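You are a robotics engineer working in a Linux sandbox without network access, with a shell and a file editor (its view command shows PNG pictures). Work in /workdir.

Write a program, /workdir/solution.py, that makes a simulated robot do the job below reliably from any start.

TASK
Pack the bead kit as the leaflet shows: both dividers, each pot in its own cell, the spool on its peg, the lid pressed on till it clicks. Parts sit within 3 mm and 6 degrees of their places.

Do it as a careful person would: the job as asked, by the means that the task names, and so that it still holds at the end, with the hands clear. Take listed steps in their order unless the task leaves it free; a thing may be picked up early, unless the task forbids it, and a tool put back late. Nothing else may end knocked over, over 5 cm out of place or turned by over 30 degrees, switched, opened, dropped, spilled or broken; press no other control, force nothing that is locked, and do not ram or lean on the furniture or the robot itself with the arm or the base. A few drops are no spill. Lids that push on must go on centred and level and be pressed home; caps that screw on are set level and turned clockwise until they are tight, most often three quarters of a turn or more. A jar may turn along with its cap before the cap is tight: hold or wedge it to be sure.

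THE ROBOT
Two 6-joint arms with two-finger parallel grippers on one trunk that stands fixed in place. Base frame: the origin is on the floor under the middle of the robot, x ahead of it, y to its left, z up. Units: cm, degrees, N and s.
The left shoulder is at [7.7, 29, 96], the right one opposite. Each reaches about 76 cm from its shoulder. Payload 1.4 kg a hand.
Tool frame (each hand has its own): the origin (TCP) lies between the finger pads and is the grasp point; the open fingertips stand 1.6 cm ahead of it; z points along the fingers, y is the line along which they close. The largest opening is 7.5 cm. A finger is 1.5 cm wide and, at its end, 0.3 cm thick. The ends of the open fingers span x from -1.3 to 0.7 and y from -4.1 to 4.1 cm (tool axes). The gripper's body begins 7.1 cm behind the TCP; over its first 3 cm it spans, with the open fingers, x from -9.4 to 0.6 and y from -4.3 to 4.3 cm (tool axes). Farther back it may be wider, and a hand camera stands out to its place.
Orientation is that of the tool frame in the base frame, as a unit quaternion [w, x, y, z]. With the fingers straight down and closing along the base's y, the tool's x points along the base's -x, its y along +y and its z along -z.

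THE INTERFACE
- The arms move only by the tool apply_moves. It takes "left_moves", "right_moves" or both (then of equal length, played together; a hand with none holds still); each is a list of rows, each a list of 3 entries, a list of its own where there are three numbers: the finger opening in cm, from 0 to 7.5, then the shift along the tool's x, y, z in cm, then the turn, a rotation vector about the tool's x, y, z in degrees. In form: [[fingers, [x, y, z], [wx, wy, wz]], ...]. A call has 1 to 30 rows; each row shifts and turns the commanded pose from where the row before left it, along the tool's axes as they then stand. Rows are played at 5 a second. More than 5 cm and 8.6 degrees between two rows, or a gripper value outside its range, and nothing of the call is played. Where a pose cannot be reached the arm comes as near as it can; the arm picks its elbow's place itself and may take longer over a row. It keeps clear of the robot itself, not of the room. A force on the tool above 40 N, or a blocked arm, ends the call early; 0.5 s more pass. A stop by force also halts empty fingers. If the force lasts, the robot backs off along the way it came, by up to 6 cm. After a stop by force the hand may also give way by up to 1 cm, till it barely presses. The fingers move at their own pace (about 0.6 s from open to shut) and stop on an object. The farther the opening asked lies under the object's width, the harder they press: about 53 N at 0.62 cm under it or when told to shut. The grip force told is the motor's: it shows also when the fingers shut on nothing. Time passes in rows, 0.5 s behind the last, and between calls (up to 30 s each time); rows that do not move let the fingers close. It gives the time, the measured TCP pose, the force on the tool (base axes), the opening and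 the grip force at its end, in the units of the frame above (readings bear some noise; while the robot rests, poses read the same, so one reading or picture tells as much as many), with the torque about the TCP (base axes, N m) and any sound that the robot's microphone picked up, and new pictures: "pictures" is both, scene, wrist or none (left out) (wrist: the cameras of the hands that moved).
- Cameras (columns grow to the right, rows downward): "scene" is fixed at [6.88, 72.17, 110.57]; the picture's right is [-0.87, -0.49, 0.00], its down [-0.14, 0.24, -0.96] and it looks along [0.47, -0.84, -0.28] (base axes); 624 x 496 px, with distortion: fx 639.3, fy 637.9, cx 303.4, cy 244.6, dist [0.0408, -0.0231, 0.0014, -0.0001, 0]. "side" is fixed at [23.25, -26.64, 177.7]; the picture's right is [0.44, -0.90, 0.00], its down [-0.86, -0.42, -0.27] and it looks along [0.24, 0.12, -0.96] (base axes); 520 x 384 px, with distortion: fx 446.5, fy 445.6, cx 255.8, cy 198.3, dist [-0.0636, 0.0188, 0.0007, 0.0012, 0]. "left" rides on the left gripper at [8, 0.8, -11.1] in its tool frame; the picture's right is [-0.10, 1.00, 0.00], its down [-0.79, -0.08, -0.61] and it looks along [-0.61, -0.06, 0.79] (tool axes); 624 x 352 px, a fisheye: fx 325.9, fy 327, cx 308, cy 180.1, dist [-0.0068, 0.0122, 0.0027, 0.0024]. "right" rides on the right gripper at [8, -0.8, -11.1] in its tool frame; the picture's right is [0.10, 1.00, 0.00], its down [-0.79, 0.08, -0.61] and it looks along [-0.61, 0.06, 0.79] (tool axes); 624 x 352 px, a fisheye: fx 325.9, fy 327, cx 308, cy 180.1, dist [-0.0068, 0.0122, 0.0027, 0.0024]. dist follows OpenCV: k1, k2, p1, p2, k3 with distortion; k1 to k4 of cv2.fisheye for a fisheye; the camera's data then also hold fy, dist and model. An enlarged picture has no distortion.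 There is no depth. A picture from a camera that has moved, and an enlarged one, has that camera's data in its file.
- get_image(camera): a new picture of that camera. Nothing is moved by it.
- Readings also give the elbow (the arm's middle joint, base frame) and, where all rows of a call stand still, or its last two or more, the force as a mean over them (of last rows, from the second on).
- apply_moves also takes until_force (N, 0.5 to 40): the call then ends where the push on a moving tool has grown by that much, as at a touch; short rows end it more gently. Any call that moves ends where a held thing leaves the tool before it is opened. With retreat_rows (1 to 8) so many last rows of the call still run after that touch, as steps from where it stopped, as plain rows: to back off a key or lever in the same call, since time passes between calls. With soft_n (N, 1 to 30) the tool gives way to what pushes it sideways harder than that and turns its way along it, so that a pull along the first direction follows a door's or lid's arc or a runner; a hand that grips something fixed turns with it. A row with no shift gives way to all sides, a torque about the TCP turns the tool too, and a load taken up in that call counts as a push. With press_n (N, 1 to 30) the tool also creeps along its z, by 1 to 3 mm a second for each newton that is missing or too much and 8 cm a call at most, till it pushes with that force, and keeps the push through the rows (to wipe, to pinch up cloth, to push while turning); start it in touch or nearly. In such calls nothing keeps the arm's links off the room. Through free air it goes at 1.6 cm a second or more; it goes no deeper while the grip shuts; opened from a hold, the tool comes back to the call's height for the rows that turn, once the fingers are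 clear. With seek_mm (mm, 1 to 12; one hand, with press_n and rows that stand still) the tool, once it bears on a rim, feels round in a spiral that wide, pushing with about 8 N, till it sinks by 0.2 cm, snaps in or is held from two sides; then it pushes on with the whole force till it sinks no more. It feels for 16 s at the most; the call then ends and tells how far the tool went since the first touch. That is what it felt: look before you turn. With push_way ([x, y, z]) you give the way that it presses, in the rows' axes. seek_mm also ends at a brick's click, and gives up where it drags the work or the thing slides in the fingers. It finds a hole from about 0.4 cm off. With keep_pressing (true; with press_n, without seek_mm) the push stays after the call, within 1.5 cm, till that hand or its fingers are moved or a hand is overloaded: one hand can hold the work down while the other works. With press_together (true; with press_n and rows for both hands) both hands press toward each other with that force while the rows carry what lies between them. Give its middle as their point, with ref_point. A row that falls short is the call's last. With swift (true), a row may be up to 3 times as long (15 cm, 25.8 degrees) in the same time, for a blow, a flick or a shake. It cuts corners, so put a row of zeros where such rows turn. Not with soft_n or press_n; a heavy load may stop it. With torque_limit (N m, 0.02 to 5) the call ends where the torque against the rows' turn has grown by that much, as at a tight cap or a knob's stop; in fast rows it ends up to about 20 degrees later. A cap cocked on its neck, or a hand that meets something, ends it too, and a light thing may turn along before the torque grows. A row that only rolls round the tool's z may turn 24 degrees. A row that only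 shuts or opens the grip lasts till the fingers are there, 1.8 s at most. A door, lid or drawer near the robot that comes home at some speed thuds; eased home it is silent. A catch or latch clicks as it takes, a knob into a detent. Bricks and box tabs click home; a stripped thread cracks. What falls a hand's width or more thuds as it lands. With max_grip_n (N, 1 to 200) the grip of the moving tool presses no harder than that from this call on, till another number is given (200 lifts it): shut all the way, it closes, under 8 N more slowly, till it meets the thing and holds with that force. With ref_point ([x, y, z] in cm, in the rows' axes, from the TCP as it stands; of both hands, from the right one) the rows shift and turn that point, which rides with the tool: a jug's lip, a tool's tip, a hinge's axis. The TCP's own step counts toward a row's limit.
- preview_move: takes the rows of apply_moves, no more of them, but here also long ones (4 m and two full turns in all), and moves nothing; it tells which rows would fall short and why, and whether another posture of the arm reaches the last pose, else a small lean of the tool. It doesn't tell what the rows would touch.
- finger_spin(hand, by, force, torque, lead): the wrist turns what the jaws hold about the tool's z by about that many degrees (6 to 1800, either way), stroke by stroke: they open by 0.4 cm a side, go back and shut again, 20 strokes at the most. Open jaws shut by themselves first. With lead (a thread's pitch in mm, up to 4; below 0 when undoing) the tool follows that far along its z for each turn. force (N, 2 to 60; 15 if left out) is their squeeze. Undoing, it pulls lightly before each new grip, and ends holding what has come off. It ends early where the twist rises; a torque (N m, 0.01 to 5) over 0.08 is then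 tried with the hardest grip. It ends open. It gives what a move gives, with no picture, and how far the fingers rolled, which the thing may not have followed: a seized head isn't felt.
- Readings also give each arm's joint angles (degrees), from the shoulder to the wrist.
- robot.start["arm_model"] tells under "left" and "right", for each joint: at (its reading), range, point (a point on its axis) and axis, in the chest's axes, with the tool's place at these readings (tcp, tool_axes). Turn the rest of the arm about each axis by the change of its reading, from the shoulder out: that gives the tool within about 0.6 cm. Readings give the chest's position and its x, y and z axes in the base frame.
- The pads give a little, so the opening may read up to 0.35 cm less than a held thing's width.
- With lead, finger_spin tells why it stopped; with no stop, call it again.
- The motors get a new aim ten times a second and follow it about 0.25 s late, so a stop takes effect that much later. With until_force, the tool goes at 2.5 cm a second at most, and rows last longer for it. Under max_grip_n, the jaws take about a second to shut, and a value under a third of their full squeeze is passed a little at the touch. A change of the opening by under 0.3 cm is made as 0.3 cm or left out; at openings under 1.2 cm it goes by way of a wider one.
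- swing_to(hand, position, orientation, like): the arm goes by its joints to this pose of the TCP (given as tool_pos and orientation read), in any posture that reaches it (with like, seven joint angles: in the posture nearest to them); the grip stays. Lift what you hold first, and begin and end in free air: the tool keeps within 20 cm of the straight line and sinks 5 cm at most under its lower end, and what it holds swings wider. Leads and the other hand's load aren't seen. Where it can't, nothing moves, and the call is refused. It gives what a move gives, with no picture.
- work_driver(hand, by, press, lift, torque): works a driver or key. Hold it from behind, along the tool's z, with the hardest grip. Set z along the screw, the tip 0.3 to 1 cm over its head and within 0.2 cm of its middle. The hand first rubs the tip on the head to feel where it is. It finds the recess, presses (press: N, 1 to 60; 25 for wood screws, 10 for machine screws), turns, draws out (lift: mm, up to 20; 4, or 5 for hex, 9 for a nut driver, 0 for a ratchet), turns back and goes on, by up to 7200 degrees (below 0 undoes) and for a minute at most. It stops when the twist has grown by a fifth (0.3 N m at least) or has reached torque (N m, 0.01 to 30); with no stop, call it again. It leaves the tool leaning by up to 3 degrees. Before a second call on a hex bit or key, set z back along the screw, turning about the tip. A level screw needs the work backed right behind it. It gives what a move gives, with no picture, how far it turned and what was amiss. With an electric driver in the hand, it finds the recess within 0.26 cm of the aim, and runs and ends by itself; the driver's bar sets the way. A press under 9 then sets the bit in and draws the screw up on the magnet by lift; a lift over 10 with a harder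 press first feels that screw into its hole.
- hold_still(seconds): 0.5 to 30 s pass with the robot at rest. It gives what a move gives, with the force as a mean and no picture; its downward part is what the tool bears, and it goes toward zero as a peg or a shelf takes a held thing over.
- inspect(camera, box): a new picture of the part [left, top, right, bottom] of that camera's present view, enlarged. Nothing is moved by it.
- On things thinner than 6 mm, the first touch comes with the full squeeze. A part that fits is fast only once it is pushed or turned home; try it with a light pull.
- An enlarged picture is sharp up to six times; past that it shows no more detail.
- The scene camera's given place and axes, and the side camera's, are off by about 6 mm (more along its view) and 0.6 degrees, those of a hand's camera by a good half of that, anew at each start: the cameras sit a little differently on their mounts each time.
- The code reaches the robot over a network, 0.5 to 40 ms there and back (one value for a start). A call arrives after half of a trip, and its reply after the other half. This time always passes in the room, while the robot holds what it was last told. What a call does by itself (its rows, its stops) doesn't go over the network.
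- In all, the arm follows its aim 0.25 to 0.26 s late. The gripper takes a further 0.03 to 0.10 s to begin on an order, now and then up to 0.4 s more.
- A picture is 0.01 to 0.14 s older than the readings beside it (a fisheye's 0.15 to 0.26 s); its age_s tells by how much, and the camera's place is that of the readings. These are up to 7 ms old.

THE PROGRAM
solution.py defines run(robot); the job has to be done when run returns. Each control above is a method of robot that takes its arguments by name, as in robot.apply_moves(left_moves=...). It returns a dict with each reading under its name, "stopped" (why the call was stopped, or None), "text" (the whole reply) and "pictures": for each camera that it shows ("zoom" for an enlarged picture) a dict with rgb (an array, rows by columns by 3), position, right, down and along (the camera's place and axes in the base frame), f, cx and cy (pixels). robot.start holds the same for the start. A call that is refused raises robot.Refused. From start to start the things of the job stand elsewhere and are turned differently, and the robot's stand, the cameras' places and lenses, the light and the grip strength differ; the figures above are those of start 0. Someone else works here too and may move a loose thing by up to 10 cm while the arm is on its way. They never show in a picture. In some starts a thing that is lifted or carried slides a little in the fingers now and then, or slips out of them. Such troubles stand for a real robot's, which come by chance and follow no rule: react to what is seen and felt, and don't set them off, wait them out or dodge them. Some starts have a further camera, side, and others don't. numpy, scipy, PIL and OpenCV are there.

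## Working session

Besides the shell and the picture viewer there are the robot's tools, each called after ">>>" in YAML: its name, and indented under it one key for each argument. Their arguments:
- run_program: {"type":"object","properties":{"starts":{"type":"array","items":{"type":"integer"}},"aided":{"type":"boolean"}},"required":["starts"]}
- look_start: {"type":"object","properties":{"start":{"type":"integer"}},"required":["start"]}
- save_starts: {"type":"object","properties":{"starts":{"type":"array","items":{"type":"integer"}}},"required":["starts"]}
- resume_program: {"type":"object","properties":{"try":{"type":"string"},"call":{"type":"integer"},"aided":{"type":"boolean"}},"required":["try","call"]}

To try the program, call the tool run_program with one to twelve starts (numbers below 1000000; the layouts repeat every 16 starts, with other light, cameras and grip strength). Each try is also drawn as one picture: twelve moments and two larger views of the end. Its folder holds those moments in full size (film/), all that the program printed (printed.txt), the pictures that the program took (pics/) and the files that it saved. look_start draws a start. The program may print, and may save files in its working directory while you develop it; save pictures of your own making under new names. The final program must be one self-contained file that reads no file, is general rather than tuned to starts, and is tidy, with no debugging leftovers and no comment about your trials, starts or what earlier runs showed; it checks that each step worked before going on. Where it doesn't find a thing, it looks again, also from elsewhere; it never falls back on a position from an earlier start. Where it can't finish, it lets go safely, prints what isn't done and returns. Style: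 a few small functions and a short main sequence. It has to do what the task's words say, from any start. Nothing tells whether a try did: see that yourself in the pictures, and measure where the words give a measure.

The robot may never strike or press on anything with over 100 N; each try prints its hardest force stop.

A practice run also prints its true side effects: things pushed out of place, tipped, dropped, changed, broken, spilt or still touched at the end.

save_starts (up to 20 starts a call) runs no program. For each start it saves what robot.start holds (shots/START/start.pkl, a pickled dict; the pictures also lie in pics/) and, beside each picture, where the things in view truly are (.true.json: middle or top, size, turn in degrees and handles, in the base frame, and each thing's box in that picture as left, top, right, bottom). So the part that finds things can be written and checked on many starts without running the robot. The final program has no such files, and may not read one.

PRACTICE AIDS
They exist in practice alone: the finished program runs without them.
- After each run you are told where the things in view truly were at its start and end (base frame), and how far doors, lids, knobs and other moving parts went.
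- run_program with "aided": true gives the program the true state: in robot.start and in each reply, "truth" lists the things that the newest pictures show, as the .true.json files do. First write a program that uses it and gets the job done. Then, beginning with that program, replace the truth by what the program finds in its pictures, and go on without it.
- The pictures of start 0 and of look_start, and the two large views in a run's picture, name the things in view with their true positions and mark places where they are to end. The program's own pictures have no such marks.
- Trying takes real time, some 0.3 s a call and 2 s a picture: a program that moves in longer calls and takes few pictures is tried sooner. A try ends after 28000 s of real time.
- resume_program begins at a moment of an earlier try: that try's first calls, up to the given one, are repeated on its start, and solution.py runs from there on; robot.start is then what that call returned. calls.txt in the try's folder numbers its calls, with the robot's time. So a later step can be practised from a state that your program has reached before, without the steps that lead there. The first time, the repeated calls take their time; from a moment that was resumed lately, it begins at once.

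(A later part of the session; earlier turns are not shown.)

>>> run_program:
  starts: [3012,3019,1019,1114,4000,4001,4002,4003,4004,4005,4006,4007]
  aided: true

```text
start 3012: the program ran to its end; ended at 972 s after 639 calls; force stops 0; side effects: none; picture: runs/042_start3012/film.png
truly, at the start (base frame, cm): purple bead case middle [37.9, 5.5, 75.5], turned 140.0 degrees; long divider middle [36.7, 33.5, 75.8], turned -90.0 degrees; short divider middle [41.7, 33.5, 75.8], turned -90.0 degrees; pink bead pot middle [49.0, -24.5, 76.1], turned 25.0 degrees; yellow bead pot middle [56.0, 14.2, 76.1], turned -85.0 degrees; blue bead pot middle [52.1, 6.8, 76.1], turned -29.0 degrees; orange bead pot middle [56.8, -12.6, 76.1], turned 47.0 degrees; elastic cord spool middle [53.4, -4.8, 76.0], turned 8.0 degrees; clear case lid middle [52.2, 32.5, 76.7], turned 91.0 degrees
truly, at the end (base frame, cm): purple bead case middle [41.1, -3.5, 75.5], turned -142.0 degrees; long divider middle [38.7, -5.3, 75.6], turned -142.0 degrees; short divider middle [38.7, -5.3, 75.6], turned 128.0 degrees; pink bead pot middle [42.1, -5.5, 76.5], turned -70.0 degrees; yellow bead pot middle [38.0, -8.7, 76.5], turned -124.0 degrees; blue bead pot middle [39.4, -2.1, 76.5], turned -49.0 degrees; orange bead pot middle [35.4, -5.1, 76.5], turned 115.0 degrees; elastic cord spool middle [45.1, -0.4, 76.4], turned 30.0 degrees; clear case lid middle [41.1, -3.5, 79.0], turned 38.0 degrees
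The kit is packed and closed.

start 3019: the program ran to its end; ended at 907 s after 542 calls; force stops 0; side effects: none; picture: runs/042_start3019/film.png
truly, at the start (base frame, cm): purple bead case middle [38.9, -3.5, 75.5], turned -172.0 degrees; long divider middle [36.7, 28.5, 75.8], turned -90.0 degrees; short divider middle [41.7, 28.5, 75.8], turned -90.0 degrees; pink bead pot middle [35.7, 9.2, 76.1], turned -143.0 degrees; yellow bead pot middle [46.8, -18.9, 76.1], turned 164.0 degrees; blue bead pot middle [60.3, -6.0, 76.1], turned -97.0 degrees; orange bead pot middle [30.3, -28.2, 76.1], turned 92.0 degrees; elastic cord spool middle [59.2, -24.2, 76.0], turned 113.0 degrees; clear case lid middle [55.4, 18.7, 76.7], turned 68.0 degrees
truly, at the end (base frame, cm): purple bead case middle [38.6, -2.2, 75.5], turned -141.0 degrees; long divider middle [36.3, -4.1, 75.6], turned 39.0 degrees; short divider middle [36.3, -4.1, 75.6], turned -51.0 degrees; pink bead pot middle [39.7, -4.1, 76.5], turned -87.0 degrees; yellow bead pot middle [35.7, -7.4, 76.5], turned -174.0 degrees; blue bead pot middle [36.9, -0.7, 76.5], turned -75.0 degrees; orange bead pot middle [32.9, -4.0, 76.5], turned -169.0 degrees; elastic cord spool middle [42.6, 1.1, 76.4], turned 153.0 degrees; clear case lid middle [38.6, -2.2, 79.0], turned 39.0 degrees; gift box middle [40.2, 60.5, 76.0], turned -90.0 degrees
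The kit is packed and closed.

start 1019: the program ran to its end; ended at 880 s after 508 calls; force stops 0; side effects: none; picture: runs/042_start1019/film.png
truly, at the start (base frame, cm): purple bead case middle [38.9, -3.5, 75.5], turned -172.0 degrees; long divider middle [36.7, 28.5, 75.8], turned -90.0 degrees; short divider middle [41.7, 28.5, 75.8], turned -90.0 degrees; pink bead pot middle [35.7, 9.2, 76.1], turned -143.0 degrees; yellow bead pot middle [46.8, -18.9, 76.1], turned 164.0 degrees; blue bead pot middle [60.3, -6.0, 76.1], turned -97.0 degrees; orange bead pot middle [30.3, -28.2, 76.1], turned 92.0 degrees; elastic cord spool middle [59.2, -24.2, 76.0], turned 113.0 degrees; clear case lid middle [55.4, 18.7, 76.7], turned 68.0 degrees
truly, at the end (base frame, cm): purple bead case middle [38.8, -0.7, 75.5], turned -137.0 degrees; long divider middle [36.7, -2.8, 75.6], turned 43.0 degrees; short divider middle [36.6, -2.7, 75.6], turned -47.0 degrees; pink bead pot middle [39.9, -2.6, 76.5], turned -160.0 degrees; yellow bead pot middle [36.3, -6.0, 76.5], turned -168.0 degrees; blue bead pot middle [36.9, 0.6, 76.5], turned -73.0 degrees; orange bead pot middle [33.2, -2.9, 76.5], turned -178.0 degrees; elastic cord spool middle [42.6, 2.9, 76.4], turned 155.0 degrees; clear case lid middle [38.8, -0.7, 79.0], turned 44.0 degrees; gift box middle [40.2, 60.5, 76.0], turned -90.0 degrees
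The kit is packed and closed.

start 1114: the program ran to its end; ended at 1545 s after 1053 calls; force stops 1, the hardest at 40 N; side effects: none; picture: runs/042_start1114/film.png
truly, at the start (base frame, cm): purple bead case middle [62.8, 6.5, 75.5], turned 73.0 degrees; long divider middle [41.7, 23.5, 75.8], turned -90.0 degrees; short divider middle [46.7, 23.5, 75.8], turned -90.0 degrees; pink bead pot middle [52.4, -16.8, 76.1], turned -94.0 degrees; yellow bead pot middle [35.7, -19.1, 76.1], turned -1.0 degrees; blue bead pot middle [47.4, -24.3, 76.1], turned -17.0 degrees; orange bead pot middle [38.2, -2.1, 76.1], turned 6.0 degrees; elastic cord spool middle [50.7, 3.9, 76.0], turned 21.0 degrees; clear case lid middle [61.8, 30.8, 76.7], turned 5.0 degrees; gift box middle [45.2, 55.5, 76.0], turned -90.0 degrees
truly, at the end (base frame, cm): purple bead case middle [44.2, -1.2, 75.5], turned 32.0 degrees; long divider middle [46.8, 0.4, 75.6], turned -148.0 degrees; short divider middle [46.8, 0.4, 75.6], turned -58.0 degrees; pink bead pot middle [43.4, 0.8, 76.5], turned -29.0 degrees; yellow bead pot middle [47.8, 3.5, 76.5], turned -15.0 degrees; blue bead pot middle [45.6, -3.0, 76.5], turned 30.0 degrees; orange bead pot middle [50.2, -0.1, 76.5], turned 36.0 degrees; elastic cord spool middle [39.9, -4.0, 76.4], turned 11.0 degrees; clear case lid middle [44.2, -1.2, 79.0], turned -148.0 degrees; gift box middle [45.2, 55.5, 76.0], turned -90.0 degrees
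g: stopped in row 3 (left hand): the force on the tool passed its limit at 40 N (the readings are from after the stop); the commanded pose is now the measured one
g: the left arm fell short
The kit is packed and closed.

start 4000: the program ran to its end; ended at 985 s after 576 calls; force stops 0; side effects: none; picture: runs/042_start4000/film.png
truly, at the start (base frame, cm): purple bead case middle [41.4, -5.7, 75.5], turned -75.0 degrees; long divider middle [41.7, 18.5, 75.8], turned -90.0 degrees; short divider middle [46.7, 18.5, 75.8], turned -90.0 degrees; pink bead pot middle [60.4, -25.6, 76.1], turned -76.0 degrees; yellow bead pot middle [68.0, -34.4, 76.1], turned 159.0 degrees; blue bead pot middle [52.1, -0.5, 76.1], turned 0.0 degrees; orange bead pot middle [47.6, -31.4, 76.1], turned -56.0 degrees; elastic cord spool middle [52.2, -20.7, 76.0], turned -84.0 degrees; clear case lid middle [61.3, 28.1, 76.7], turned 179.0 degrees; gift box middle [45.2, 50.5, 76.0], turned -90.0 degrees
truly, at the end (base frame, cm): purple bead case middle [41.4, -3.3, 75.5], turned 46.0 degrees; long divider middle [43.5, -1.1, 75.6], turned -134.0 degrees; short divider middle [43.5, -1.1, 75.6], turned -44.0 degrees; pink bead pot middle [40.0, -1.4, 76.5], turned -32.0 degrees; yellow bead pot middle [43.6, 2.3, 76.5], turned -141.0 degrees; blue bead pot middle [43.2, -4.6, 76.5], turned -1.0 degrees; orange bead pot middle [46.8, -0.9, 76.5], turned -57.0 degrees; elastic cord spool middle [37.8, -7.0, 76.4], turned -74.0 degrees; clear case lid middle [41.4, -3.3, 79.0], turned 46.0 degrees; gift box middle [45.2, 50.5, 76.0], turned -90.0 degrees
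g: the left arm fell short
The kit is packed and closed.

start 4001: the program ran to its end; ended at 923 s after 542 calls; force stops 0; side effects: none; picture: runs/042_start4001/film.png
truly, at the start (base frame, cm): purple bead case middle [36.9, -11.7, 75.5], turned 76.0 degrees; long divider middle [36.7, 23.5, 75.8], turned -90.0 degrees; short divider middle [41.7, 23.5, 75.8], turned -90.0 degrees; pink bead pot middle [57.1, 0.9, 76.1], turned -141.0 degrees; yellow bead pot middle [37.4, -33.6, 76.1], turned -118.0 degrees; blue bead pot middle [57.9, -31.2, 76.1], turned -150.0 degrees; orange bead pot middle [47.7, -11.1, 76.1], turned -103.0 degrees; elastic cord spool middle [43.1, 7.8, 76.0], turned -77.0 degrees; clear case lid middle [54.5, 25.7, 76.7], turned 72.0 degrees; gift box middle [40.2, 55.5, 76.0], turned -90.0 degrees
truly, at the end (base frame, cm): purple bead case middle [36.6, -4.6, 75.5], turned 46.0 degrees; long divider middle [38.7, -2.5, 75.6], turned -134.0 degrees; short divider middle [38.7, -2.5, 75.6], turned -44.0 degrees; pink bead pot middle [35.3, -2.8, 76.5], turned -144.0 degrees; yellow bead pot middle [38.9, 1.0, 76.5], turned -74.0 degrees; blue bead pot middle [38.6, -5.9, 76.5], turned -149.0 degrees; orange bead pot middle [42.1, -2.2, 76.5], turned -134.0 degrees; elastic cord spool middle [33.1, -8.4, 76.4], turned -153.0 degrees; clear case lid middle [36.6, -4.6, 79.0], turned 46.0 degrees; gift box middle [40.2, 55.5, 76.0], turned -90.0 degrees
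g: the left arm fell short
take_stock: the left arm fell short
The kit is packed and closed.

start 4002: the program ran to its end; ended at 950 s after 525 calls; force stops 0; side effects: none; picture: runs/042_start4002/film.png
truly, at the start (base frame, cm): purple bead case middle [56.8, -10.8, 75.5], turned -26.0 degrees; long divider middle [41.7, 23.5, 75.8], turned -90.0 degrees; short divider middle [46.7, 23.5, 75.8], turned -90.0 degrees; pink bead pot middle [36.6, 8.0, 76.1], turned 14.0 degrees; yellow bead pot middle [39.4, -7.8, 76.1], turned -10.0 degrees; blue bead pot middle [41.5, -31.4, 76.1], turned 163.0 degrees; orange bead pot middle [39.1, -16.8, 76.1], turned -151.0 degrees; elastic cord spool middle [44.8, 2.3, 76.0], turned 24.0 degrees; clear case lid middle [61.4, 11.7, 76.7], turned 172.0 degrees
truly, at the end (base frame, cm): purple bead case middle [39.9, 2.8, 75.5], turned 57.0 degrees; long divider middle [41.5, 5.3, 75.6], turned -123.0 degrees; short divider middle [41.5, 5.3, 75.6], turned -33.0 degrees; pink bead pot middle [38.3, 4.3, 76.5], turned -48.0 degrees; yellow bead pot middle [41.1, 8.7, 76.5], turned 61.0 degrees; blue bead pot middle [42.0, 1.9, 76.5], turned 173.0 degrees; orange bead pot middle [44.7, 6.3, 76.5], turned -169.0 degrees; elastic cord spool middle [37.1, -1.6, 76.4], turned 21.0 degrees; clear case lid middle [39.9, 2.8, 79.0], turned -122.0 degrees; gift box middle [45.2, 55.5, 76.0], turned -90.0 degrees
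The kit is packed and closed.

start 4003: the program ran to its end; ended at 838 s after 482 calls; force stops 0; side effects: none; picture: runs/042_start4003/film.png
truly, at the start (base frame, cm): purple bead case middle [47.2, 1.9, 75.5], turned -122.0 degrees; long divider middle [41.7, 23.5, 75.8], turned -90.0 degrees; short divider middle [46.7, 23.5, 75.8], turned -90.0 degrees; pink bead pot middle [45.1, -18.5, 76.1], turned 68.0 degrees; yellow bead pot middle [42.0, -25.3, 76.1], turned 5.0 degrees; blue bead pot middle [53.7, -23.6, 76.1], turned 95.0 degrees; orange bead pot middle [44.3, -39.0, 76.1], turned -68.0 degrees; elastic cord spool middle [35.7, -34.4, 76.0], turned -3.0 degrees; clear case lid middle [63.0, 11.2, 76.7], turned 96.0 degrees
truly, at the end (base frame, cm): purple bead case middle [40.4, 2.4, 75.5], turned 56.0 degrees; long divider middle [42.0, 4.9, 75.6], turned -124.0 degrees; short divider middle [42.0, 4.9, 75.6], turned -34.0 degrees; pink bead pot middle [38.8, 4.0, 76.5], turned 35.0 degrees; yellow bead pot middle [41.7, 8.3, 76.5], turned 31.0 degrees; blue bead pot middle [42.5, 1.5, 76.5], turned 91.0 degrees; orange bead pot middle [45.4, 5.8, 76.5], turned -52.0 degrees; elastic cord spool middle [37.6, -1.9, 76.4], turned 51.0 degrees; clear case lid middle [40.4, 2.4, 79.0], turned 56.0 degrees; gift box middle [45.2, 55.5, 76.0], turned -90.0 degrees
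The kit is packed and closed.

start 4004: the program ran to its end; ended at 1056 s after 714 calls; force stops 0; side effects: none; picture: runs/042_start4004/film.png
truly, at the start (base frame, cm): purple bead case middle [37.9, 5.5, 75.5], turned 140.0 degrees; long divider middle [36.7, 33.5, 75.8], turned -90.0 degrees; short divider middle [41.7, 33.5, 75.8], turned -90.0 degrees; pink bead pot middle [49.0, -24.4, 76.1], turned 25.0 degrees; yellow bead pot middle [56.0, 14.3, 76.1], turned -85.0 degrees; blue bead pot middle [52.1, 6.8, 76.1], turned -29.0 degrees; orange bead pot middle [56.8, -12.6, 76.1], turned 47.0 degrees; elastic cord spool middle [53.4, -4.7, 76.0], turned 8.0 degrees; clear case lid middle [52.2, 32.5, 76.7], turned 91.0 degrees; gift box middle [40.2, 65.5, 76.0], turned -90.0 degrees
truly, at the end (base frame, cm): purple bead case middle [41.0, -4.4, 75.5], turned -147.0 degrees; long divider middle [38.5, -6.1, 75.6], turned -147.0 degrees; short divider middle [38.5, -6.0, 75.6], turned -57.0 degrees; pink bead pot middle [41.8, -6.5, 76.5], turned -62.0 degrees; yellow bead pot middle [37.5, -9.3, 76.5], turned -129.0 degrees; blue bead pot middle [39.6, -2.7, 76.5], turned -70.0 degrees; orange bead pot middle [35.1, -5.5, 76.5], turned 124.0 degrees; elastic cord spool middle [45.3, -1.6, 76.4], turned 40.0 degrees; clear case lid middle [41.0, -4.4, 79.0], turned 33.0 degrees
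The kit is packed and closed.

start 4005: the program ran to its end; ended at 930 s after 531 calls; force stops 0; side effects: none; picture: runs/042_start4005/film.png
truly, at the start (base frame, cm): purple bead case middle [49.6, 4.3, 75.5], turned -15.0 degrees; long divider middle [46.7, 33.5, 75.8], turned -90.0 degrees; short divider middle [51.7, 33.5, 75.8], turned -90.0 degrees; pink bead pot middle [50.6, -19.9, 76.1], turned 101.0 degrees; yellow bead pot middle [56.0, -29.3, 76.1], turned 41.0 degrees; blue bead pot middle [48.9, -10.3, 76.1], turned -66.0 degrees; orange bead pot middle [70.3, 13.7, 76.1], turned 39.0 degrees; elastic cord spool middle [61.8, -10.4, 76.0], turned -160.0 degrees; clear case lid middle [69.7, 40.5, 76.7], turned 73.0 degrees
truly, at the end (base frame, cm): purple bead case middle [44.4, 3.3, 75.5], turned 59.0 degrees; long divider middle [46.0, 5.9, 75.6], turned 59.0 degrees; short divider middle [46.0, 5.9, 75.6], turned 149.0 degrees; pink bead pot middle [42.6, 4.7, 76.5], turned 129.0 degrees; yellow bead pot middle [45.4, 9.2, 76.5], turned 84.0 degrees; blue bead pot middle [46.5, 2.5, 76.5], turned -97.0 degrees; orange bead pot middle [49.1, 6.9, 76.5], turned 8.0 degrees; elastic cord spool middle [41.8, -1.2, 76.4], turned -101.0 degrees; clear case lid middle [44.4, 3.3, 79.0], turned 59.0 degrees
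The kit is packed and closed.

start 4006: the program ran to its end; ended at 1097 s after 619 calls; force stops 0; side effects: none; picture: runs/042_start4006/film.png
truly, at the start (base frame, cm): purple bead case middle [53.2, 6.4, 75.5], turned 173.0 degrees; long divider middle [46.7, 28.5, 75.8], turned -90.0 degrees; short divider middle [51.7, 28.5, 75.8], turned -90.0 degrees; pink bead pot middle [71.5, 14.2, 76.1], turned -37.0 degrees; yellow bead pot middle [40.4, -11.7, 76.1], turned 43.0 degrees; blue bead pot middle [39.9, 2.8, 76.1], turned 112.0 degrees; orange bead pot middle [54.6, -17.4, 76.1], turned -3.0 degrees; elastic cord spool middle [49.9, -4.6, 76.0], turned -70.0 degrees; clear case lid middle [64.7, 36.5, 76.7], turned -118.0 degrees
truly, at the end (base frame, cm): purple bead case middle [44.9, 1.6, 75.5], turned 59.0 degrees; long divider middle [46.5, 4.1, 75.6], turned 59.0 degrees; short divider middle [46.5, 4.1, 75.6], turned 149.0 degrees; pink bead pot middle [43.3, 3.1, 76.5], turned -100.0 degrees; yellow bead pot middle [46.0, 7.5, 76.5], turned 55.0 degrees; blue bead pot middle [47.1, 0.7, 76.5], turned 81.0 degrees; orange bead pot middle [49.8, 5.1, 76.5], turned 24.0 degrees; elastic cord spool middle [42.3, -2.8, 76.4], turned 29.0 degrees; clear case lid middle [44.9, 1.6, 79.0], turned -121.0 degrees
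g: stopped in row 10 (right hand): the held thing left the tool; the commanded pose is now the measured one
The kit is packed and closed.

start 4007: the program ran to its end; ended at 816 s after 486 calls; force stops 0; side effects: none; picture: runs/042_start4007/film.png
truly, at the start (base frame, cm): purple bead case middle [56.8, 2.7, 75.5], turned -110.0 degrees; long divider middle [36.7, 23.5, 75.8], turned -90.0 degrees; short divider middle [41.7, 23.5, 75.8], turned -90.0 degrees; pink bead pot middle [32.7, 12.6, 76.1], turned 117.0 degrees; yellow bead pot middle [35.3, -10.3, 76.1], turned 58.0 degrees; blue bead pot middle [41.4, -29.2, 76.1], turned 112.0 degrees; orange bead pot middle [44.9, -14.1, 76.1], turned -65.0 degrees; elastic cord spool middle [40.6, -39.9, 76.0], turned 59.0 degrees; clear case lid middle [59.4, 23.4, 76.7], turned 84.0 degrees; gift box middle [40.2, 55.5, 76.0], turned -90.0 degrees
truly, at the end (base frame, cm): purple bead case middle [37.5, 3.3, 75.5], turned -133.0 degrees; long divider middle [35.4, 1.1, 75.6], turned 47.0 degrees; short divider middle [35.5, 1.1, 75.6], turned -43.0 degrees; pink bead pot middle [38.8, 1.4, 76.5], turned 75.0 degrees; yellow bead pot middle [35.3, -2.3, 76.5], turned 60.0 degrees; blue bead pot middle [35.6, 4.5, 76.5], turned -127.0 degrees; orange bead pot middle [32.2, 0.6, 76.5], turned -2.0 degrees; elastic cord spool middle [41.0, 7.0, 76.4], turned 122.0 degrees; clear case lid middle [37.5, 3.3, 79.0], turned 47.0 degrees; gift box middle [40.2, 55.5, 76.0], turned -90.0 degrees
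The kit is packed and closed.
```

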